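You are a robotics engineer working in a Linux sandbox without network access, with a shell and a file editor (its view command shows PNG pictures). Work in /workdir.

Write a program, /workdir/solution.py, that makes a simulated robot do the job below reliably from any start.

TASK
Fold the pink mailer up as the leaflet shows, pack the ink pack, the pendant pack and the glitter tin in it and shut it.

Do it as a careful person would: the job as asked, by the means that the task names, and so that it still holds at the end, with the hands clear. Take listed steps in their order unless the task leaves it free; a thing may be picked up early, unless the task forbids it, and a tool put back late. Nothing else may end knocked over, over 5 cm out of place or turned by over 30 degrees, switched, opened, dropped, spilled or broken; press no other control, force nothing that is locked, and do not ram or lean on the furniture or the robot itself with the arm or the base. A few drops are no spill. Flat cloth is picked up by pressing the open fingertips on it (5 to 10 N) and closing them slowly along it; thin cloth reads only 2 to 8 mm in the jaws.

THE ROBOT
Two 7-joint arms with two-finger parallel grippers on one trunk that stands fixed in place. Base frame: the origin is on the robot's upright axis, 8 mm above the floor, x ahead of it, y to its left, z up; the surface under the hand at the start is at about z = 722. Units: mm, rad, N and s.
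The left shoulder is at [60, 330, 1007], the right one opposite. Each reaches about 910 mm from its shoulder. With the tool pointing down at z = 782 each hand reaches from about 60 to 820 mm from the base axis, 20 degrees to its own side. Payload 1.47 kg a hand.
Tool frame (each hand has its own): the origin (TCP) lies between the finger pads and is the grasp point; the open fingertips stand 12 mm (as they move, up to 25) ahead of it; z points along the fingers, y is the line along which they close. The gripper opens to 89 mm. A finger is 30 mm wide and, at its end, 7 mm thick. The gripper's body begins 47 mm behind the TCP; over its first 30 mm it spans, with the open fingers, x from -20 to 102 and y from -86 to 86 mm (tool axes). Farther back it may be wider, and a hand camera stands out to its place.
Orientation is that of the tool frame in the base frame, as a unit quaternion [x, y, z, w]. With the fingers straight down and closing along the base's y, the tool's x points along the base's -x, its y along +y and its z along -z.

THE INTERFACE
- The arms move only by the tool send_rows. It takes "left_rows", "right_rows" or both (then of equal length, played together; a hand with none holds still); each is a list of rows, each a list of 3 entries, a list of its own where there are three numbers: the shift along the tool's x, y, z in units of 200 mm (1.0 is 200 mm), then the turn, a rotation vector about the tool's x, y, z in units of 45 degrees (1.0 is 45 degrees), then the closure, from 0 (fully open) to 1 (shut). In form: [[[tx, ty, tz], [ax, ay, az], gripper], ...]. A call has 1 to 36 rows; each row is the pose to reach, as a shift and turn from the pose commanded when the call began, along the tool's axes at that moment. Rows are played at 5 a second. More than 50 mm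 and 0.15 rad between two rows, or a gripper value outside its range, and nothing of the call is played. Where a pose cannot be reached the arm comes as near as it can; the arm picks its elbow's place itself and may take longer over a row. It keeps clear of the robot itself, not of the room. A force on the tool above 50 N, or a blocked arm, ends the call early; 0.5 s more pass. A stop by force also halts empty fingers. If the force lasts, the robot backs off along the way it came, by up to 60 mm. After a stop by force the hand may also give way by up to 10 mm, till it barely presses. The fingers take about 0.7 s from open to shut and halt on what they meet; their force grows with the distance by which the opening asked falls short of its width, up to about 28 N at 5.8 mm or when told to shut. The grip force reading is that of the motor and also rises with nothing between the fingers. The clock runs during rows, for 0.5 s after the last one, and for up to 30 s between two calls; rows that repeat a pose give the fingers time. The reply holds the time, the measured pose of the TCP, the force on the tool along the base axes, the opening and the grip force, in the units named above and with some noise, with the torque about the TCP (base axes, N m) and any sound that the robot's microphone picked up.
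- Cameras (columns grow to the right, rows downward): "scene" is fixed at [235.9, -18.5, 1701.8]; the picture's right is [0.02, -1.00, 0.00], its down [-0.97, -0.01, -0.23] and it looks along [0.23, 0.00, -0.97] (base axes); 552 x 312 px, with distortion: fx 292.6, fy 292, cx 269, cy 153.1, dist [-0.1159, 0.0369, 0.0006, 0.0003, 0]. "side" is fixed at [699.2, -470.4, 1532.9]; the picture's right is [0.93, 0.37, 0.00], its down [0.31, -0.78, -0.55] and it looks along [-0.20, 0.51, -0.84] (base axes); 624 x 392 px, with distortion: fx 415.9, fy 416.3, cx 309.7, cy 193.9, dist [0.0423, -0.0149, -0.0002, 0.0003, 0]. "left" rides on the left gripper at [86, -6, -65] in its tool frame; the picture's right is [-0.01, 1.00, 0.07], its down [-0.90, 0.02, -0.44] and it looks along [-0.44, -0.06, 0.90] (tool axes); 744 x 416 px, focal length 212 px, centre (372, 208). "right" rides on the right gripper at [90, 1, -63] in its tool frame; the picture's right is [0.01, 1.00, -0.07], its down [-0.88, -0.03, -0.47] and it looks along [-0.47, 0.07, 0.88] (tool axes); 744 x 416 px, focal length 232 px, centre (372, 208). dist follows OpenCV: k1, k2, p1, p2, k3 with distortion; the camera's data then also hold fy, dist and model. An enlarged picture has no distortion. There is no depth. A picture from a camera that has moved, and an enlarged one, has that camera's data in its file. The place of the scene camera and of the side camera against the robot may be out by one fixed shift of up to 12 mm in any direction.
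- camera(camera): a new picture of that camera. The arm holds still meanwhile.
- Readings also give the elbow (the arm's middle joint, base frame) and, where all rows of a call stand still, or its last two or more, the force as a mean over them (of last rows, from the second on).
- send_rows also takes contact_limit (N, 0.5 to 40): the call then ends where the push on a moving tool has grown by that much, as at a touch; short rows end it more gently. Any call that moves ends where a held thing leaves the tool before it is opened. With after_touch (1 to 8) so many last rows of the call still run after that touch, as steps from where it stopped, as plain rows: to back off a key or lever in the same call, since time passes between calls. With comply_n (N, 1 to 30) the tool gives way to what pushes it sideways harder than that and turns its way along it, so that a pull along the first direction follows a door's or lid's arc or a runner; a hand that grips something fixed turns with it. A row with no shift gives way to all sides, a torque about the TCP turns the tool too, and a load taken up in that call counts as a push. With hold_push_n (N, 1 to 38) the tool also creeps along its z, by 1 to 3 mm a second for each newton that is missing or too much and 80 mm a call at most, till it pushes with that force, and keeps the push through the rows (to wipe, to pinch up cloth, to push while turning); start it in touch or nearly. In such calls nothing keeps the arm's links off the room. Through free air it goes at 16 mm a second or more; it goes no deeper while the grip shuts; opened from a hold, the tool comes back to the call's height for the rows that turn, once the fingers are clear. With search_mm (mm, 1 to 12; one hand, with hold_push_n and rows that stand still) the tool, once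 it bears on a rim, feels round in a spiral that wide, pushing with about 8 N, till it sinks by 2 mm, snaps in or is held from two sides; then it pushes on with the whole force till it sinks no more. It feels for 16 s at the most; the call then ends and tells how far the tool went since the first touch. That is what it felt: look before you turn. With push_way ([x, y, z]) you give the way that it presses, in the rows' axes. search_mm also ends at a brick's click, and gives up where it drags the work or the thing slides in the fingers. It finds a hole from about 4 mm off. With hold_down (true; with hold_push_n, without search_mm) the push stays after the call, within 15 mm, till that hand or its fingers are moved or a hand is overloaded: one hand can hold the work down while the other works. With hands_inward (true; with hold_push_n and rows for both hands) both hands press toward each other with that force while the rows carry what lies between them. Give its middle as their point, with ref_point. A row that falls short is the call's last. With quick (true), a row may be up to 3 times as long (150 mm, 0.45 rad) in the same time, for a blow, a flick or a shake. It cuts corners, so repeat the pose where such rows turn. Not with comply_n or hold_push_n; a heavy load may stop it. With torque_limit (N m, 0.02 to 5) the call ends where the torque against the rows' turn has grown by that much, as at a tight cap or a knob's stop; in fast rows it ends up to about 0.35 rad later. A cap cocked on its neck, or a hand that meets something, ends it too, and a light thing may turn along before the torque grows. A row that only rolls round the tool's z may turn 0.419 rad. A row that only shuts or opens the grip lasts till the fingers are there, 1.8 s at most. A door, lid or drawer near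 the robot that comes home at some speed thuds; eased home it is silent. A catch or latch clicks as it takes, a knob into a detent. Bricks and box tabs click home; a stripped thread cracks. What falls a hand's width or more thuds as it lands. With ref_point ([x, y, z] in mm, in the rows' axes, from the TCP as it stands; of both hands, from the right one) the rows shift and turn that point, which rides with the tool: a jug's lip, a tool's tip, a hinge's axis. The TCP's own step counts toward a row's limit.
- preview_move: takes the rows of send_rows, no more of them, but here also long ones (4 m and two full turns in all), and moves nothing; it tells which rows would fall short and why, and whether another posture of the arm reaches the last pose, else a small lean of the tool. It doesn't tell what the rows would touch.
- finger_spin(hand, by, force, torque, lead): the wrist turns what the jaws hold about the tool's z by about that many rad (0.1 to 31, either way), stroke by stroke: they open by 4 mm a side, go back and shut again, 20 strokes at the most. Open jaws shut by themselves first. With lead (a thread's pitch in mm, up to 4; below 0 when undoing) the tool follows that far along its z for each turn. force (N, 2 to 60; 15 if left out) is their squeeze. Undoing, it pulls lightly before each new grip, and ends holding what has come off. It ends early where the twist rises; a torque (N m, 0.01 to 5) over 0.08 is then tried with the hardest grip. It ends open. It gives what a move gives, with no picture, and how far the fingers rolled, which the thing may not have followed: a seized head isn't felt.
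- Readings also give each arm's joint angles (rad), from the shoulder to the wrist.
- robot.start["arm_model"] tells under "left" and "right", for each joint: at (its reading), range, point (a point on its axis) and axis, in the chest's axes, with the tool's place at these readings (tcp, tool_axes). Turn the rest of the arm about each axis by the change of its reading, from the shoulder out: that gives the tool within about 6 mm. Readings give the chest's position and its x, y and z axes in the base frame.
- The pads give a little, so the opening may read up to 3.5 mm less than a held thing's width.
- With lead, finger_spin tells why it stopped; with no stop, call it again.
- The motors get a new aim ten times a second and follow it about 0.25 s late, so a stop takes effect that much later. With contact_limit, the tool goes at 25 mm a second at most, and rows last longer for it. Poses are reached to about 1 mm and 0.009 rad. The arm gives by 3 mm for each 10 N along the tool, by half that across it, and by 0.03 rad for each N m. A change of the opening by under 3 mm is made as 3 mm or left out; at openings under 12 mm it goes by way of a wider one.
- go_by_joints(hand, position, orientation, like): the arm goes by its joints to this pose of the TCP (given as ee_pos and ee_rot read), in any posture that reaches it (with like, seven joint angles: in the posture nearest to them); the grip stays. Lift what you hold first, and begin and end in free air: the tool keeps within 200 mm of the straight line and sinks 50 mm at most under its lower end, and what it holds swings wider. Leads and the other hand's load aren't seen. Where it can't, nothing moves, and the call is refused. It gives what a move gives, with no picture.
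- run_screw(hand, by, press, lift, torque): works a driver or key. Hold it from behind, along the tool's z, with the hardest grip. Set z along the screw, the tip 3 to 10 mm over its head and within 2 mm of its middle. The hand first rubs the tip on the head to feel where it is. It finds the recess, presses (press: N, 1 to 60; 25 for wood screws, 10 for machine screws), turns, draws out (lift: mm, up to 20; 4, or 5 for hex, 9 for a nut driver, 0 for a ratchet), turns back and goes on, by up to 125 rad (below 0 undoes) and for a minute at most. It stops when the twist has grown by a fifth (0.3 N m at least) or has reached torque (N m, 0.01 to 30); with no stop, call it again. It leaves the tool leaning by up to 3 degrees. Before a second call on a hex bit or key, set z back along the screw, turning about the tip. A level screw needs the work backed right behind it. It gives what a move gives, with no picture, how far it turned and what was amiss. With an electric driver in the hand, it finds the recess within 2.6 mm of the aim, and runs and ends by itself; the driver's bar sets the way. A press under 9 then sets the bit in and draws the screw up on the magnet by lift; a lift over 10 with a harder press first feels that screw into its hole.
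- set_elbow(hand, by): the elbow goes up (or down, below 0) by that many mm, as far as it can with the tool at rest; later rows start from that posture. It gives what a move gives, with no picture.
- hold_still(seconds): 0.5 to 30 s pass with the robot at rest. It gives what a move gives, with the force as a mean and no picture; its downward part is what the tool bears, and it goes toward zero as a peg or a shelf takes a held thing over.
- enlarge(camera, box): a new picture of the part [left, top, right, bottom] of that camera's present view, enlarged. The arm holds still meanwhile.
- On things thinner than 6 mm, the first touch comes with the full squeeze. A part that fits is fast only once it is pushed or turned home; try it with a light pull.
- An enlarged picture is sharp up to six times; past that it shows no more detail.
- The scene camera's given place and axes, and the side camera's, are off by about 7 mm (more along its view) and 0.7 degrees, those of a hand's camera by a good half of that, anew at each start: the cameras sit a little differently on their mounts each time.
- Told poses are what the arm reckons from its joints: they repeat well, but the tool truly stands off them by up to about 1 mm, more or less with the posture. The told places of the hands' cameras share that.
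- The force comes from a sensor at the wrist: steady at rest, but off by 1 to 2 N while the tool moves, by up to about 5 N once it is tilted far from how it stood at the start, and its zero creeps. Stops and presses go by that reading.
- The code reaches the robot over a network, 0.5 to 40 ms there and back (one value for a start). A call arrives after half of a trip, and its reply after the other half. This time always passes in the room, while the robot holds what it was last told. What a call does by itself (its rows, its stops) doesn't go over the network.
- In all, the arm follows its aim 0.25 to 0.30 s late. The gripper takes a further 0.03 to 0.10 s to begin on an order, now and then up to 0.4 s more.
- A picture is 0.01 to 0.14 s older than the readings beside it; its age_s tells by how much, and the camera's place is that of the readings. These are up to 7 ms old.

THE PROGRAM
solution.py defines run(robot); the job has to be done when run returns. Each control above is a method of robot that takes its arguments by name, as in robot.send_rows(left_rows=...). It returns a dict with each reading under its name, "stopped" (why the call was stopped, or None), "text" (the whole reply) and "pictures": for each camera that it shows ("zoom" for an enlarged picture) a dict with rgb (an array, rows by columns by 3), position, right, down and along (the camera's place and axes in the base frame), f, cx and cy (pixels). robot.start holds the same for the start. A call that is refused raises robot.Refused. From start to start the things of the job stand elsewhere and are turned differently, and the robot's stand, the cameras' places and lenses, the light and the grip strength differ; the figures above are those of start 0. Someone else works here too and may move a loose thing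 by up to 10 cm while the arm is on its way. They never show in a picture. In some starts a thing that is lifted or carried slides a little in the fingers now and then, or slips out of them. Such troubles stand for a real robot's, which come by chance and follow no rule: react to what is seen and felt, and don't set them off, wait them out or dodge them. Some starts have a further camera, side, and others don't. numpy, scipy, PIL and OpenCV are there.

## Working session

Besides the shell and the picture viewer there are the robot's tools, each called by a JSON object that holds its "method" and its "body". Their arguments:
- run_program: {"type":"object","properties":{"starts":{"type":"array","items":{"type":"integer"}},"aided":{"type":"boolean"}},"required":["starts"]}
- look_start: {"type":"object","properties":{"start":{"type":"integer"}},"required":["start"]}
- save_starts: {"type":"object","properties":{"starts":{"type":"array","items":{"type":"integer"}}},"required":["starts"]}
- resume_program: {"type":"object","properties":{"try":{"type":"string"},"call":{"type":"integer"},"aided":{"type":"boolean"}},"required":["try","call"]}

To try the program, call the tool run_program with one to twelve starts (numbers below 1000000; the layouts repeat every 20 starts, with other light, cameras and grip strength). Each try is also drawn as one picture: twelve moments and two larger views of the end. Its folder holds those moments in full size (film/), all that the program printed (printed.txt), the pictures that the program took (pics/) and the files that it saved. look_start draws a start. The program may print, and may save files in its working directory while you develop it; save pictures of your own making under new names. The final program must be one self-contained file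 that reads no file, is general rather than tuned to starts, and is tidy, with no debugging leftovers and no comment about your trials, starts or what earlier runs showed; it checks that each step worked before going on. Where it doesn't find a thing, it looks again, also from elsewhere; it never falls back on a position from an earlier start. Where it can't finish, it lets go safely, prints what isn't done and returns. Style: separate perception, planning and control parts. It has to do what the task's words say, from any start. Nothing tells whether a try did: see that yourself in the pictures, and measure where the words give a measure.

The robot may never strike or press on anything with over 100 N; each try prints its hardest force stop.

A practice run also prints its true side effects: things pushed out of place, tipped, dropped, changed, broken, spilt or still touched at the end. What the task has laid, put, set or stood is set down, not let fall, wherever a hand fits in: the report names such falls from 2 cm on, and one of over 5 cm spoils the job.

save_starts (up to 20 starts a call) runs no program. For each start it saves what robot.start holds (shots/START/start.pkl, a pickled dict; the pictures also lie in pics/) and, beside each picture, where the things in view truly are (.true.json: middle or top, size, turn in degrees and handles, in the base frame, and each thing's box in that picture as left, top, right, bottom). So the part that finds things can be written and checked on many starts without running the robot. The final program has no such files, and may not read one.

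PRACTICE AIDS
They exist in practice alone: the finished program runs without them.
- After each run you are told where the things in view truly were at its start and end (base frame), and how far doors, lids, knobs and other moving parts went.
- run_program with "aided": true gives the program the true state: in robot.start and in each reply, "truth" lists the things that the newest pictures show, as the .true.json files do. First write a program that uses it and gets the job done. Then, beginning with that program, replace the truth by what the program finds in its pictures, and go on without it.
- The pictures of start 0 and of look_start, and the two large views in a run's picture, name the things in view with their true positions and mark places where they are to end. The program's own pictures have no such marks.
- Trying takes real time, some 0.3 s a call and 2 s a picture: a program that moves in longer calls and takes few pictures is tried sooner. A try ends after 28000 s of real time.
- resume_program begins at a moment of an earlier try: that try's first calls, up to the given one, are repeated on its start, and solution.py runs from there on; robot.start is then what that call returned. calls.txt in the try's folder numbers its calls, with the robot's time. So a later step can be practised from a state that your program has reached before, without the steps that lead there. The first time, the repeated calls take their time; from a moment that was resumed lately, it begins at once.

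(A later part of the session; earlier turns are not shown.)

View /workdir/v/b.png

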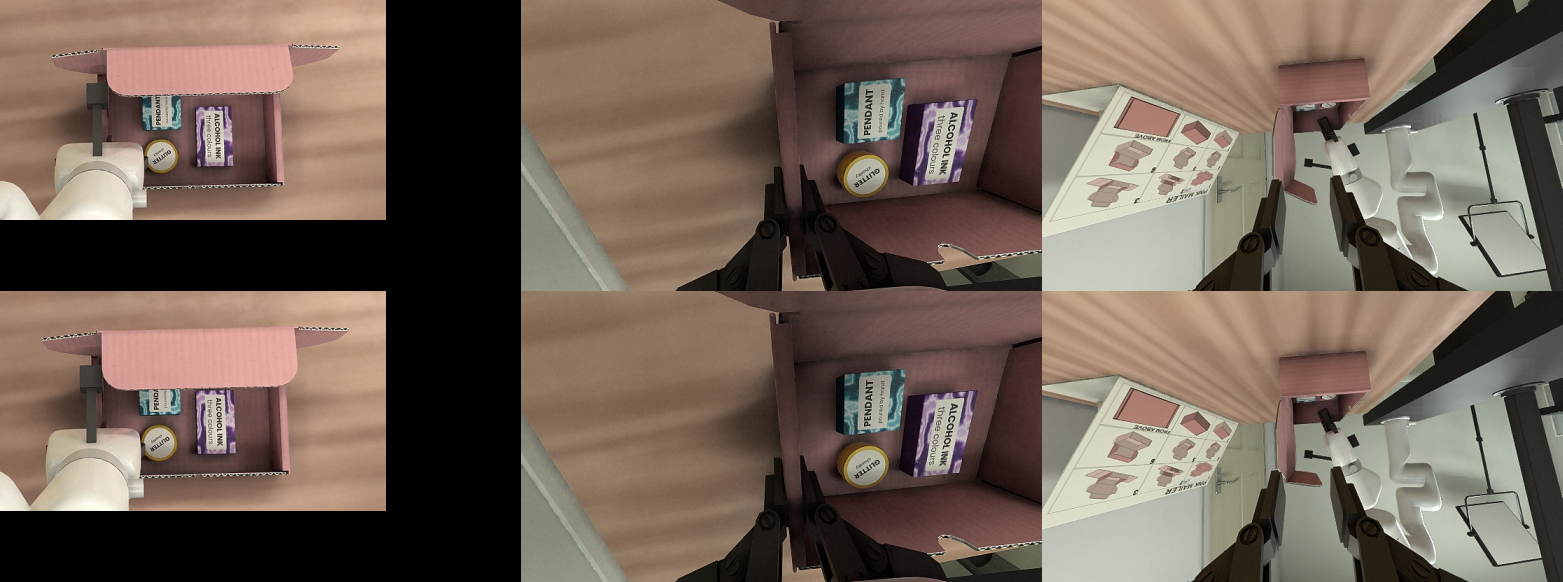

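```bash
cd /workdir; md5sum solution.py; wc -l src/*; ls runs | tail -30
```

```text
8b58ecb4b890ff9f18a0a4ed4726d431  solution.py
   66 src/00_base.py
  155 src/10_model.py
  329 src/20_perception.py
  287 src/30_planning.py
  240 src/40_control.py
  572 src/50_job.py
 1649 total
063_start317
065_start1004
065_start1005
065_start1012
065_start1013
065_start1016
065_start1018
065_start1019
065_start317
066_start1012
067_start320
067_start321
067_start322
067_start323
067_start324
067_start325
067_start326
067_start327
067_start328
067_start329
067_start330
067_start331
068_start332
068_start333
068_start334
068_start335
068_start336
068_start337
068_start338
068_start339
```

```bash
cd /workdir; cat src/50_job.py
```

```text
# ======================================================================== the job

class Job:
    """The leaflet's steps. The lid points to the first hand's side, the front edge to the second's."""

    def __init__(self, robot):
        self.robot, self.rig = robot, Rig(robot)
        self.cameras = {name: Camera(name) for name in ("scene",) + HANDS}
        self.first, self.second = self.rig.hands.values()
        self.locked = set()      # the creases that can't move any more

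    def stages(self):
        return [("finding the blank", self.survey),
                ("raising the front wall", self.raise_front_wall),
                ("creasing the back wall", self.crease_back_wall),
                ("raising the back wall", self.raise_back_wall),
                ("folding the ears in", self.fold_ears),
                ("raising the side walls", self.raise_side_walls),
                ("locking the first side wall", self.lock_first_side),
                ("locking the second side wall", self.lock_second_side),
                ("packing the things", self.pack_things),
                ("bending the flap and the wings", self.bend_lid_flaps),
                ("shutting the lid", self.shut_lid)]

    # -------------------------------------------------------------------- looking

    @property
    def mailer(self):
        return self.rig.frame

    def view(self, name, points=None):
        """A new picture; with points, of the part that shows them."""
        whole = self.robot.start["pictures"][name]
        size = vec(*np.shape(whole["rgb"])[1::-1])
        box = [0, 0, *size]
        if points is not None:
            pixels = View(self.cameras[name], whole).project(points)[0]
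            box = [*(pixels.min(0) - 12).clip(0, size - 40), *(pixels.max(0) + 12).clip(40, size)]
        picture = self.robot.enlarge(camera=name, box=[int(edge) for edge in box])["pictures"]["zoom"]
        return View(self.cameras[name], picture, self.rig.bodies())

    def views(self, expected=None):
        outlines = self.mailer.outlines() + self.mailer.bent(expected or {}).outlines()
        return [self.view("scene", np.vstack(outlines))] + [self.view(name) for name in HANDS]

    def look(self, expected=None):
        """Finds the mailer anew; tells how its creases stand."""
        expected = expected or {}
        views = self.views(expected)
        found = track(views, self.mailer, expected, self.locked)
        if confidence(views, found) < 0.5:
            views.append(self.view("scene"))
            rough = sweep_for_mailer(views[-1], self.mailer.bent(expected), 130, self.mailer.yaw + steps(-36, 36, 3))[1]
            again = track(views, Mailer(rough.origin, rough.yaw, self.mailer.bends), expected, self.locked)
            found = max(found, again, key=lambda mailer: confidence(views, mailer))
            if confidence(views, found) < 0.25:
                raise Trouble("the cameras don't show the mailer as it should stand")
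        self.rig.frame = found
        return found.bends

    def insist(self, action, failure, tries=3):
        """Repeats an action till it tells that it worked."""
        if not any(action() for _ in range(tries)):
            raise Trouble(failure)

    def both(self, *poses):
        self.rig.move({self.first: poses, self.second: poses}, step=45, swing=8.5)

    def slide_mailer(self, hand, grip, forward, twist=0):
        self.rig.frame = Mailer(self.mailer.world(forward * U), self.mailer.yaw + twist, self.mailer.bends)
        hand.go(grip, step=6, swing=2)

    # -------------------------------------------------------------------- 1: the flat blank

    def survey(self):
        views = self.find_blank()
        if self.mailer.local(np.zeros(3))[1] < 0:
            self.first, self.second = self.second, self.first
        probe, holder = standing(15, 20, lean(90)), self.first
        self.rig.move({holder.other: rolling(0, -180), holder: [moved(probe, w=w) for w in (150, 80, 25)]}, 45, 8.5)
        if not holder.touch(moved(probe, w=-20), 4):
            raise Trouble("the table is not where the cameras show it")
        height = holder.reached.tip[2] - CARD
        self.rig.frame = calibrate(views, Mailer(self.mailer.origin + W * height, self.mailer.yaw), 0.05)
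        holder.rise(40)

    def find_blank(self):
        """Gives views of the blank from several places; looks again if they don't agree on it."""
        self.rig.frame = Mailer((self.first.aim.tip + self.second.aim.tip) / 2 - W * 270, 0)
        views = [self.view(name) for name in HANDS]
        for hand in self.rig.hands.values():
            hand.take_posture(hand.about_trunk(STANDBY))
        for _ in range(3):
            self.glimpse_blank(self.view("scene"))
            self.both(moved(resting(0), w=50))
            middle = [self.view(name) for name in self.cameras]
            self.both(resting())
            views += middle + [self.view(name) for name in self.cameras]
            if self.glimpse_blank(views[-3]):
                views.append(self.view("scene", np.vstack(self.mailer.outlines())))
                found = self.mailer
                for _ in range(2):
                    learn_colours([views[-4], *middle[1:]], found)
                    found = calibrate(views, found, 30)
                if min(confidence([view], found) for view in views[2:]) > 0.25:
                    self.rig.frame = found
                    return views
            self.both(*(moved(pose, w=50) for pose in rolling(70, -60)))
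            self.cameras = {name: Camera(name) for name in self.cameras}
            views = [self.view(name) for name in HANDS]
        raise Trouble("the cameras don't show the blank")

    def glimpse_blank(self, view):
        score, seen = sweep_for_mailer(view, self.mailer, 300, steps(-60, 60, 2))
        if score > 0.25:
            self.rig.frame = seen
        return score > 0.25

    # -------------------------------------------------------------------- 2: front and back walls

    def pin(self, hand, pose, force, brace=0):
        """Holds the card down, and again if it has been moved meanwhile."""
        def attempt():
            hand.pin(pose, force, brace)
            self.look()
            if np.linalg.norm(hand.reached.tip - pose.tip) < 12:
                return True
            hand.rise(90)
            return False
        self.insist(attempt, "the card could not be held down")

    def raise_front_wall(self):
        hand, helper = self.second, self.first
        self.pin(helper, standing(15, 20, lean(90, 22), OPEN), 32, 4)
        hand.go(edge_pose(-1, -10, 50, 0, 0))
        self.look()
        self.insist(lambda: self.lift_front_edge(hand), "the front edge could not be lifted", 5)
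        hand.go(moved(hand.pose, v=70, w=50), *rolling(-180, 0), swing=8.5)
        helper.rise(30)
        helper.go(moved(helper.pose, w=60), resting(0))
        hand, helper = helper, hand
        self.pin(helper, standing(35, 68, lean(90, 25)), 32, 4)
        self.insist(lambda: self.push_front_wall(hand), "the front wall does not stay up")
        hand.go(moved(hand.pose, u=-5, v=15, w=50), at(-50, 170, 140, lean(0, 10, 5)))
        helper.rise(100)
        self.both(resting())

    def lift_front_edge(self, hand):
        start = edge_pose(-1, -4, -2.5, -2, 4)
        hand.go(moved(start, w=28), moved(start, w=6))
        hand.go(start, step=2)
        pose = start
        while -hand.force[0] < 7 + 0.5 * max(0, hand.force[2]) and pose.tip[0] < start.tip[0] + 18:
            pose = moved(pose, u=1.5, w=-0.5 * (hand.force[2] < 5))
            hand.go(pose, step=1)
        edge = hand.reached.tip[0] - start.tip[0] - 4
        drag, slip, rise = edge_lift(edge, pose.tip[0] - hand.reached.tip[0])
        hand.go(*drag, *slip, step=2, swing=1.8)
        hand.go(*rise, step=5)
        hand.go(*(moved(pose, u=-3) for pose in rise[::-2]), edge_pose(1, -8, 8, 0, 0), edge_pose(1, -12, 50, 0, 0))
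        return self.look({"front": 21})["front"] > 14

    def push_front_wall(self, hand):
        path = [front_wall_push(angle) for angle in steps(max(14, self.mailer.bends["front"] - 8), 148, 8)]
        hand.go(moved(path[0], u=-18, w=70), moved(path[0], u=-18, w=20), moved(path[0], u=-16), moved(path[0], u=-16))
        hand.go(*path, step=9)
        hand.go(*(front_wall_push(angle) for angle in steps(140, 50, 15)))
        return self.look({"front": 80, "left front ear": -9, "right front ear": -9})["front"] > 62

    def grip_front_wall(self, hand):
        def attempt():
            floor = self.mailer.bends["floor"]
            grip = floor_swing(floor)
            hand.go(*around_front_wall(self.mailer.bends["front"], floor))
            hand.go(moved(grip, u=-1.5, gap=18), *[grip] * 3, moved(grip, w=-2))
            self.look({"front": 90 - floor * (1 - GRIP_TILT)})
            if hand.grips_card and hand.reached.gap < 2 * CARD and np.linalg.norm(hand.reached.tip - grip.tip) < 12:
                return True
            self.leave_front_wall(hand)
            return False
        self.insist(attempt, "the front wall could not be gripped")

    def regrip_front_wall(self, hand):
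        """After a slip."""
        hand.back_off(44, 70)
        hand.go(resting())
        self.rig.frame = find_fallen(self.views({"floor": 45, "back": 45}), self.mailer)
        self.look({"front": 70})
        self.grip_front_wall(hand)

    def leave_front_wall(self, hand, rests_at=71):
        hand.go(*[moved(hand.pose, u=-2, gap=44)] * 2)
        hand.go(*around_front_wall(rests_at, self.mailer.bends["floor"])[::-1])
        self.look({"front": rests_at})

    def crease_back_wall(self):
        hand, helper = self.second, self.first

        def attempt():
            self.pin(helper, standing(108, 60, lean(90, 20, -12)), 28)
            if not hand.grips_card:
                self.grip_front_wall(hand)
            self.swing_floor(hand, 82)
            self.swing_floor(hand, 40)
            helper.rise(30)
            helper.go(at(120, 90, 100, helper.pose.axes), at(120, 250, 170, helper.pose.axes), resting())
            self.swing_floor(hand, 0)
            return self.look({"back": 27})["back"] > 12
        self.insist(attempt, "the back wall does not take a crease", 2)
        distance = self.mailer.origin[0]
        self.slide_mailer(hand, FRONT_GRIP, np.clip(np.clip(distance, *WORKING_DISTANCE) - distance, -70, 25))
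        self.leave_front_wall(hand)

    def swing_floor(self, hand, goal):
        def attempt():
            if not hand.grips_card:
                self.regrip_front_wall(hand)
            return hand.carry(*(floor_swing(angle) for angle in steps(self.mailer.bends["floor"], goal, 5)))
        self.insist(attempt, "the front wall keeps slipping from the jaws", 4)
        self.rig.frame = self.mailer.bent({"floor": goal, "back": goal, "front": 90 - goal * (1 - GRIP_TILT)})

    def raise_back_wall(self):
        hand, helper = self.first, self.second
        hold = standing(0, 215, lean(90, 25), OPEN)
        helper.go(at(-60, 100, 125, hold.axes), moved(hold, w=115))
        self.pin(helper, hold, 20)

        def attempt():
            slope = self.mailer.bends["back"] + 0.65 * self.mailer.bends["lid"]
            path = [lid_sweep(angle) for angle in steps(slope, 161, 4)]
            hand.go(moved(path[0], u=30, v=60, back=90), moved(path[0], u=20, back=60), moved(path[0], u=18))
            hand.go(*path, step=16)
            hand.go(*(lid_sweep(angle) for angle in steps(150, 56, 7)))
            hand.go(moved(hand.pose, v=70, back=60), resting())
            return self.look({"back": 67, "lid": 0})["back"] > 58
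        self.insist(attempt, "the back wall does not stay up")
        helper.rise(115)

    # -------------------------------------------------------------------- 3: ears

    def fold_ears(self):
        for hand in (self.first, self.second):
            self.grip_front_wall(hand.other)
            self.face_robot(hand.other)
            self.fold_ears_by(hand)
            if hand is self.first:
                self.leave_front_wall(self.second)
                self.second.go(at(0, 220, 130, lean(90, 25)))

    def face_robot(self, hand):
        """Turns the mailer by its gripped front wall till both arms have room at its sides."""
        excess = self.mailer.yaw - np.clip(self.mailer.yaw, -WORKING_YAW, WORKING_YAW)
        if abs(excess) > 2:
            self.slide_mailer(hand, FRONT_GRIP, 0, -excess)
            hand.go(FRONT_HOLD)
            hand.other.go(resting())
            self.look()

    def fold_ears_by(self, hand):
        self.insist(lambda: self.fold_back_ear(hand), "a back ear does not stay in")
        self.insist(lambda: self.fold_front_ear(hand), "a front ear does not stay in")

    def fold_back_ear(self, hand):
        ear = f"{hand.name} back ear"
        path = [back_ear_sweep(angle, self.mailer.bends["back"]) for angle in steps(0, 172, 10)]
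        if self.mailer.bends[ear] < 45:
            hand.go(at(125, 240, 130, lean(70, 25), 0), at(125, 200, 80, path[0].axes),
                    at(125, 152, 28, path[0].axes), *path[:4], step=25)
        else:
            hand.go(moved(path[4], back=90))
        hand.go(*path[4:], step=14)
        hand.go(*path[-2:6:-1], step=14)
        hand.go(moved(hand.pose, back=30), at(0, 190, 120, lean(70, 18)))
        return self.look({ear: 86})[ear] > 76

    def fold_front_ear(self, hand):
        ear = f"{hand.name} front ear"
        path = [front_ear_sweep(angle) for angle in steps(self.mailer.bends[ear] - 22, 172, 10)]
        hand.go(moved(path[0], v=10, w=68), path[0])
        hand.go(*path, step=14)
        hand.go(*(front_ear_sweep(angle) for angle in steps(160, 85, 15)), step=14)
        hand.go(moved(hand.pose, v=20, w=80), at(-10, 190, 140, lean(70, 18)))
        return self.look({ear: 87})[ear] > 76

    # -------------------------------------------------------------------- 4: outer side walls

    def raise_side_walls(self):
        self.crease_side(self.second)
        self.second.go(at(-60, 170, 140, lean(90, 20)))
        self.leave_front_wall(self.first)
        self.first.go(resting())
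        self.grip_front_wall(self.second)
        self.crease_side(self.first)

    def crease_side(self, hand):
        helper, wall = hand.other, f"{hand.name} outer"

        def attempt():
            hand.go(at(15, 295, 90, lean(0, 20, -20), 0))
            helper.go(tilted(FRONT_HOLD), step=5, swing=1.5)
            hand.go(moved(UNDER_FLAP, v=45), UNDER_FLAP)
            self.rig.move({helper: [FRONT_HOLD], hand: [side_raise(20)]}, 4, 1.5, contact_limit=16)
            if helper.reached.tip[2] > FRONT_GRIP.tip[2] + 5:      # the mailer has sagged in the jaws
                hand.go(moved(hand.pose, v=45, w=20), resting(0))
                self.leave_front_wall(helper)
                self.grip_front_wall(helper)
                return False
            hand.go(*(side_raise(angle) for angle in steps(24, 95, 4)))
            hand.go(*(side_raise(angle) for angle in steps(88, 28, 10)), moved(side_raise(28), v=30, w=15),
                    resting(0))
            return self.look({wall: 41})[wall] > 25
        self.insist(attempt, "a side wall does not take a crease", 4)

    # -------------------------------------------------------------------- 5: inner side walls

    def lock_first_side(self):
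        hand, helper = self.first, self.second
        self.leave_front_wall(helper)
        helper.go(on_ears(112, OPEN, -10), on_ears(84, OPEN))
        helper.go(*(on_ears(w, ramp(w, (63, 66), (65, 73), (72, OPEN))) for w in (75, 71, 68, 65, 63, 62)), step=1.5)
        helper.press(12)
        self.look({"front": 90, "back": 90})
        self.start_roll(hand)
        helper.go(on_ears(66, 66, -2), step=2)
        self.finish_roll(hand)
        self.grip_side_wall(hand)
        helper.rise(30)
        helper.go(moved(helper.pose, u=-30, w=30, gap=20), at(-30, 220, 150, lean(45, 15, 10)), resting(0, 0))

    def lock_second_side(self):
        self.look({"front": 88, "back": 88})
        self.start_roll(self.second)
        self.finish_roll(self.second)
        self.both(*[moved(SIDE_HOLD, gap=35)] * 2)
        self.both(OVER_SIDE, resting(0))
        bends = self.look({f"{name} outer": 88 for name in HANDS})
        if min(bends[f"{name} outer"] for name in HANDS) < 82:
            raise Trouble("a side wall does not stay locked")
        self.locked = set(PANELS) - {"floor", *carried_by("lid")}
        self.rig.frame = self.mailer.bent(dict.fromkeys(self.locked, 89.5))

    def start_roll(self, hand):
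        first = max(12, self.mailer.bends[f"{hand.name} outer"] - 12)
        hand.go(at(15, 275, 110, lean(0, 20, -20), 0), moved(side_raise(first), v=20, w=10), side_raise(first))
        hand.go(*(side_raise(angle) for angle in steps(first, 90, 7)))
        hand.go(*(side_roll(angle) for angle in steps(10, 60, 5)), step=4, swing=2)

    def finish_roll(self, hand):
        self.rig.clicks = 0
        hand.go(*(side_roll(angle) for angle in steps(70, 145, 5)), step=4, swing=2)
        hand.go(*(side_roll(angle) for angle in steps(150, 175, 2.5)), contact_limit=18)      # the tabs meet the floor
        clicked = any(self.seat_inner_wall(hand) for _ in range(3))
        self.rig.frame = self.mailer.bent({f"{hand.name} {name}": 90 for name in ("outer", "ledge", "inner")})
        if self.look()[f"{hand.name} outer"] < 84 and not clicked:
            raise Trouble("an inner wall's tabs do not stay in their slots")

    def seat_inner_wall(self, hand):
        """Tells whether both tabs have clicked into their slots."""
        self.insist(lambda: self.pinch_side_wall(hand), "an inner wall's tabs do not reach their slots", 9)
        if hand.reached.gap < SIDE_WALL - 2:
            raise Trouble("an inner wall has not rolled over")
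        hand.go(*[moved(side_pinch(SIDE_WALL, 13), w=0.5)] * 2)
        hand.go(moved(SIDE_GRIP, gap=13), step=4)
        hand.go(*[moved(SIDE_GRIP, gap=10)] * 3)
        hand.touch(moved(SIDE_GRIP, w=-21, gap=10), 28)      # the palm presses the wall home
        hand.go(moved(SIDE_GRIP, w=-6, gap=10), *[moved(SIDE_GRIP, gap=35)] * 2)
        return self.rig.clicks >= 2

    @staticmethod
    def pinch_side_wall(hand):
        hand.go(*(side_pinch(width, 0) for width in (20, 13, 11, 11)))
        if hand.reached.gap < 11:
            return True
        hand.go(*(side_pinch(width, width) for width in (30, 36, 36)))
        return False

    @staticmethod
    def grip_side_wall(hand):
        hand.go(moved(SIDE_HOLD, gap=35), moved(SIDE_HOLD, gap=15), SIDE_HOLD, SIDE_HOLD)
        if not 6 < hand.reached.gap < 13:
            raise Trouble("the side wall could not be gripped")

    # -------------------------------------------------------------------- packing

    def pack_things(self):
        for thing in THINGS:
            is_in = False
            for attempt in range(8):
                table, sightings = self.find_things(thing)
                seen = sightings.pop(thing, None)
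                if self.mailer.contains(seen.foot) if seen else is_in:
                    break
                if not seen or attempt == 7:
                    raise Trouble(f"the {thing.name} could not be " + ("packed" if seen else "found"))
                is_in = self.pack(thing, seen, sightings, table)

    def find_things(self, wanted):
        """Looks from one place after another till the wanted thing shows; gives the table's view and all sightings."""
        views = []
        for hand in self.rig.hands.values():
            hand.unwind()
        for lookout in LOOKOUTS:
            self.both(lookout)
            if not views:
                self.look()
            views.append(self.view("scene", self.mailer.world(raised(rectangle(-150, 560, -480, 450), 0))))
            views += [self.view(name) for name in HANDS]
            sightings = {thing: spot_thing(views, thing, self.mailer.world((120, 0, 0)), 450, 3) for thing in THINGS}
            if sightings[wanted].score >= SURE:
                break
        if lookout is not LOOKOUTS[0]:
            self.both(*LOOKOUTS[1::-1])
        return views[0], {thing: seen for thing, seen in sightings.items() if seen.score >= SURE}

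    def pack(self, thing, seen, others, table):
        hand = self.rig.hands["left" if self.mailer.local(seen.foot)[1] > 0 else "right"]
        neighbours = [(hand.locate(other)[0], np.hypot(kind.length, kind.width) / 2) for kind, other in others.items()]
        roll, forward = choose_grasp(thing, *hand.locate(seen), hand.shoulder, BLANK.bent(self.mailer.bends),
                                     neighbours, lambda points: table.clutter(self.mailer.world(points @ hand.mirror)))
        is_in = (self.pick_up(hand, thing, seen, roll, forward) and self.bring_alongside(hand, thing, forward)
                 and self.set_in(hand, thing))
        u, _, w = hand.pose.tip
        hand.go(moved(hand.pose, w=(OVER_WINGS if u > FLOOR_U else 120) - w), resting(0, OPEN))
        return is_in

    def pick_up(self, hand, thing, seen, roll, forward):
        place = hand.locate(seen)[0]
        turning = turning_place(place[0])
        hand.go(holding(*turning, OVER_WINGS, 0, OPEN),
                *(holding(*turning, 120, angle) for angle in steps(0, roll, 60)),
                over_thing(thing, place, 55, roll, forward))
        for height in (22, 0):
            before, seen = seen, spot_thing([self.view(hand.name)], thing, seen.foot, 60, 1)
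            if seen.score < SURE or np.linalg.norm(seen.foot - before.foot) > 8 + height:
                break
            place, yaw = hand.locate(seen)
            roll += wrap(yaw - roll, thing.period) * (thing.period > 45)
            if hand.touch(over_thing(thing, place, height, roll, forward, thing.width + 24), 5):
                break
        else:
            hand.go(*(moved(hand.pose, gap=gap) for gap in (thing.width + 8, *[thing.width - 12] * 3)))
        hand.go(holding(*hand.pose.tip[:2], 28, roll, forward=forward), step=15)
        hand.go(*(holding(*turning, 28, angle, forward=forward) for angle in steps(roll, 0, 60)))
        return hand.is_holding

    def bring_alongside(self, hand, thing, forward):
        """Carries the thing to the mailer's side; sets it down if it doesn't lie right in the jaws for packing."""
        hand.go(holding(20, LANE, 28, forward=forward), holding(-20, 215, 28, forward=forward))
        if forward == CARRY_LEAN:
            self.look()
            foot = hand.to_base(at(BERTHS[thing.name].overhang - 20, 215, 28, hand.pose.axes)).tip
            seen = spot_thing([self.view(hand.name)], thing, foot, 40, 1)
            if np.linalg.norm(seen.foot - foot) < 12 and abs(hand.reached.gap - thing.width) < 8:
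                return True
        hand.set_down()
        hand.go(moved(hand.pose, w=40))
        return False

    def set_in(self, hand, thing):
        berth = BERTHS[thing.name]
        v = berth.side * SIDE[hand.name] * (BERTH_V - thing.width / 2)
        hand.go(holding(-26, 200, 40), holding(-26, 175, 86), holding(-26, v, 86),
                holding(berth.u, v, 60), holding(berth.u, v, 32))
        is_held = hand.is_holding
        if is_held:
            hand.set_down()
            if berth.pushed_back:
                hand.go(on_floor(-50, v, None), *[on_floor(-50, v, 24)] * 3, step=6)
                self.insist(lambda: self.push_back(hand, v), f"the {thing.name} does not slide to the back")
            hand.go(holding(berth.u, v, 6), holding(berth.u, v, 28), step=15)
        hand.go(holding(-26, v, 40), holding(-28, v, 100))
        return is_held

    def push_back(self, hand, v):
        """Tells whether the fingers got to the end of the push, as they don't if the mailer slides along."""
        hand.go(on_floor(-10, v, 24), step=6)
        self.look()
        return hand.reached.tip[0] > -15

    # -------------------------------------------------------------------- 6: tuck flap and wings

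    def bend_lid_flaps(self):
        hand, helper = self.second, self.first
        self.look()
        helper.go(OVER_SIDE)
        self.grip_side_wall(helper)
        self.slide_mailer(helper, SIDE_HOLD, 30, -np.clip(self.mailer.yaw, -24, 24))      # makes room for both arms
        self.insist(lambda: self.bend_flap(hand), "the tuck flap does not take a crease")
        self.insist(lambda: self.sweep_wing(hand), "a wing does not take a crease")
        self.insist(lambda: self.square_wing(hand), "a wing does not stay square")
        helper.go(*[moved(SIDE_HOLD, gap=35)] * 2)
        helper.go(OVER_SIDE, at(-20, 210, 150, lean(45, 30, 10)))
        self.grip_front_wall(hand)
        self.insist(lambda: self.sweep_wing(helper), "a wing does not take a crease")

    def bend_flap(self, hand):
        hand.go(at(0, 220, 200, lean(45, 30, 10)), moved(flap_fork(0, 36), back=110))
        bends = self.look()
        first, lid = bends["flap"], 180 - bends["back"] - bends["lid"]
        hand.go(moved(flap_fork(first, 36, lid), back=70), flap_fork(first, 36, lid))
        hand.go(*(flap_fork(angle, 6.2, lid) for angle in [first, first, *steps(first, 132, 5)]))
        hand.go(*(flap_fork(angle, 6.2, lid) for angle in steps(125, 65, 10)), *[flap_fork(65, 36, lid)] * 2)
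        hand.go(moved(flap_fork(65, 36, lid), back=130), at(40, 230, 190, lean(90, 55)))
        return self.look({"flap": 67})["flap"] > 50

    def sweep_wing(self, hand):
        wing = f"{hand.name} wing"
        path = [wing_sweep(angle) for angle in steps(-20, 120, 10)]
        hand.go(moved(path[0], v=75, w=25), path[0])
        hand.go(*path, step=9)
        hand.go(at(35, 160, 140, path[-1].axes), at(35, 200, 170, path[-1].axes))
        return self.look({wing: 56})[wing] > 35

    def square_wing(self, hand):
        wing = f"{hand.name} wing"
        self.pinch_wing(hand, 65, 70)
        self.robot.hold_still(seconds=4)
        hand.go(wing_pinch(68, 45, along=70), step=6)
        hand.go(wing_pinch(165, 55, along=70), at(-40, 190, 150, lean(90, 20)))
        return self.look({wing: 95})[wing] > 74

    @staticmethod
    def pinch_wing(hand, v, along):
        hand.go(*(wing_pinch(depth, 48, along=along) for depth in (175, 160)))
        hand.go(wing_pinch(80, 48, along=along), wing_pinch(v, 45, along=along), step=12)
        hand.go(wing_pinch(v, 25, along=along), *[wing_pinch(v, 12, along=along)] * 2, step=4)

    # -------------------------------------------------------------------- 7: the lid

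    def shut_lid(self):
        hand, carrier = self.second, self.first

        def carried(slope):
            return wing_pinch(73, 12, slope)

        self.pinch_wing(carrier, 73, 86)
        self.rig.frame = self.mailer.bent({f"{carrier.name} wing": 172})
        self.leave_front_wall(hand, 89)
        hand.go(at(-60, 200, 240, lean(90, 15), OPEN))
        carrier.go(*(carried(slope) for slope in steps(90, 40, 5)), step=9)
        self.look({"lid": 50})
        start = flap_tuck(40, 50, OPEN)
        hand.go(moved(start, w=50), start)
        hand.go(*(flap_tuck(40, bend, ramp(bend, (67, OPEN), (113, 76))) for bend in steps(60, 113, 10)), step=4)
        slopes = steps(38, 21, 2)
        self.rig.move({hand: [flap_tuck(slope, 113, 76) for slope in slopes],
                       carrier: [carried(slope) for slope in slopes]})
        carrier.go(*[wing_pinch(73, 16, 21)] * 3)
        carrier.go(wing_pinch(150, 16, 21, 110), step=10)
        hand.go(lid_press(20, 62, 84), lid_press(10, 68, OPEN), lid_press(3, 72, OPEN), step=3)
        hand.touch(moved(lid_press(0, 72, OPEN), w=-8), 15)
        hand.rise(70)
        self.rig.move({hand: [resting()], carrier: [moved(carrier.pose, v=70, w=120)]})
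        self.rig.frame = self.mailer.bent({"flap": 89, f"{carrier.name} wing": 100})
        if self.look({"lid": 91})["lid"] < 85:
            raise Trouble("the lid does not stay shut")


def run(robot):
    job = Job(robot)
    stages = job.stages()
    for index, (name, stage) in enumerate(stages):
        try:
            stage()
        except (Trouble, robot.Refused) as trouble:
            for hand in job.rig.hands.values():
                with suppress(Trouble, robot.Refused):
                    hand.withdraw()
            print(f"Stopped while {name}: {trouble}.")
            print("Not done:", ", ".join(name for name, _ in stages[index:]))
            return
    print("The mailer is folded, packed and shut.")
```

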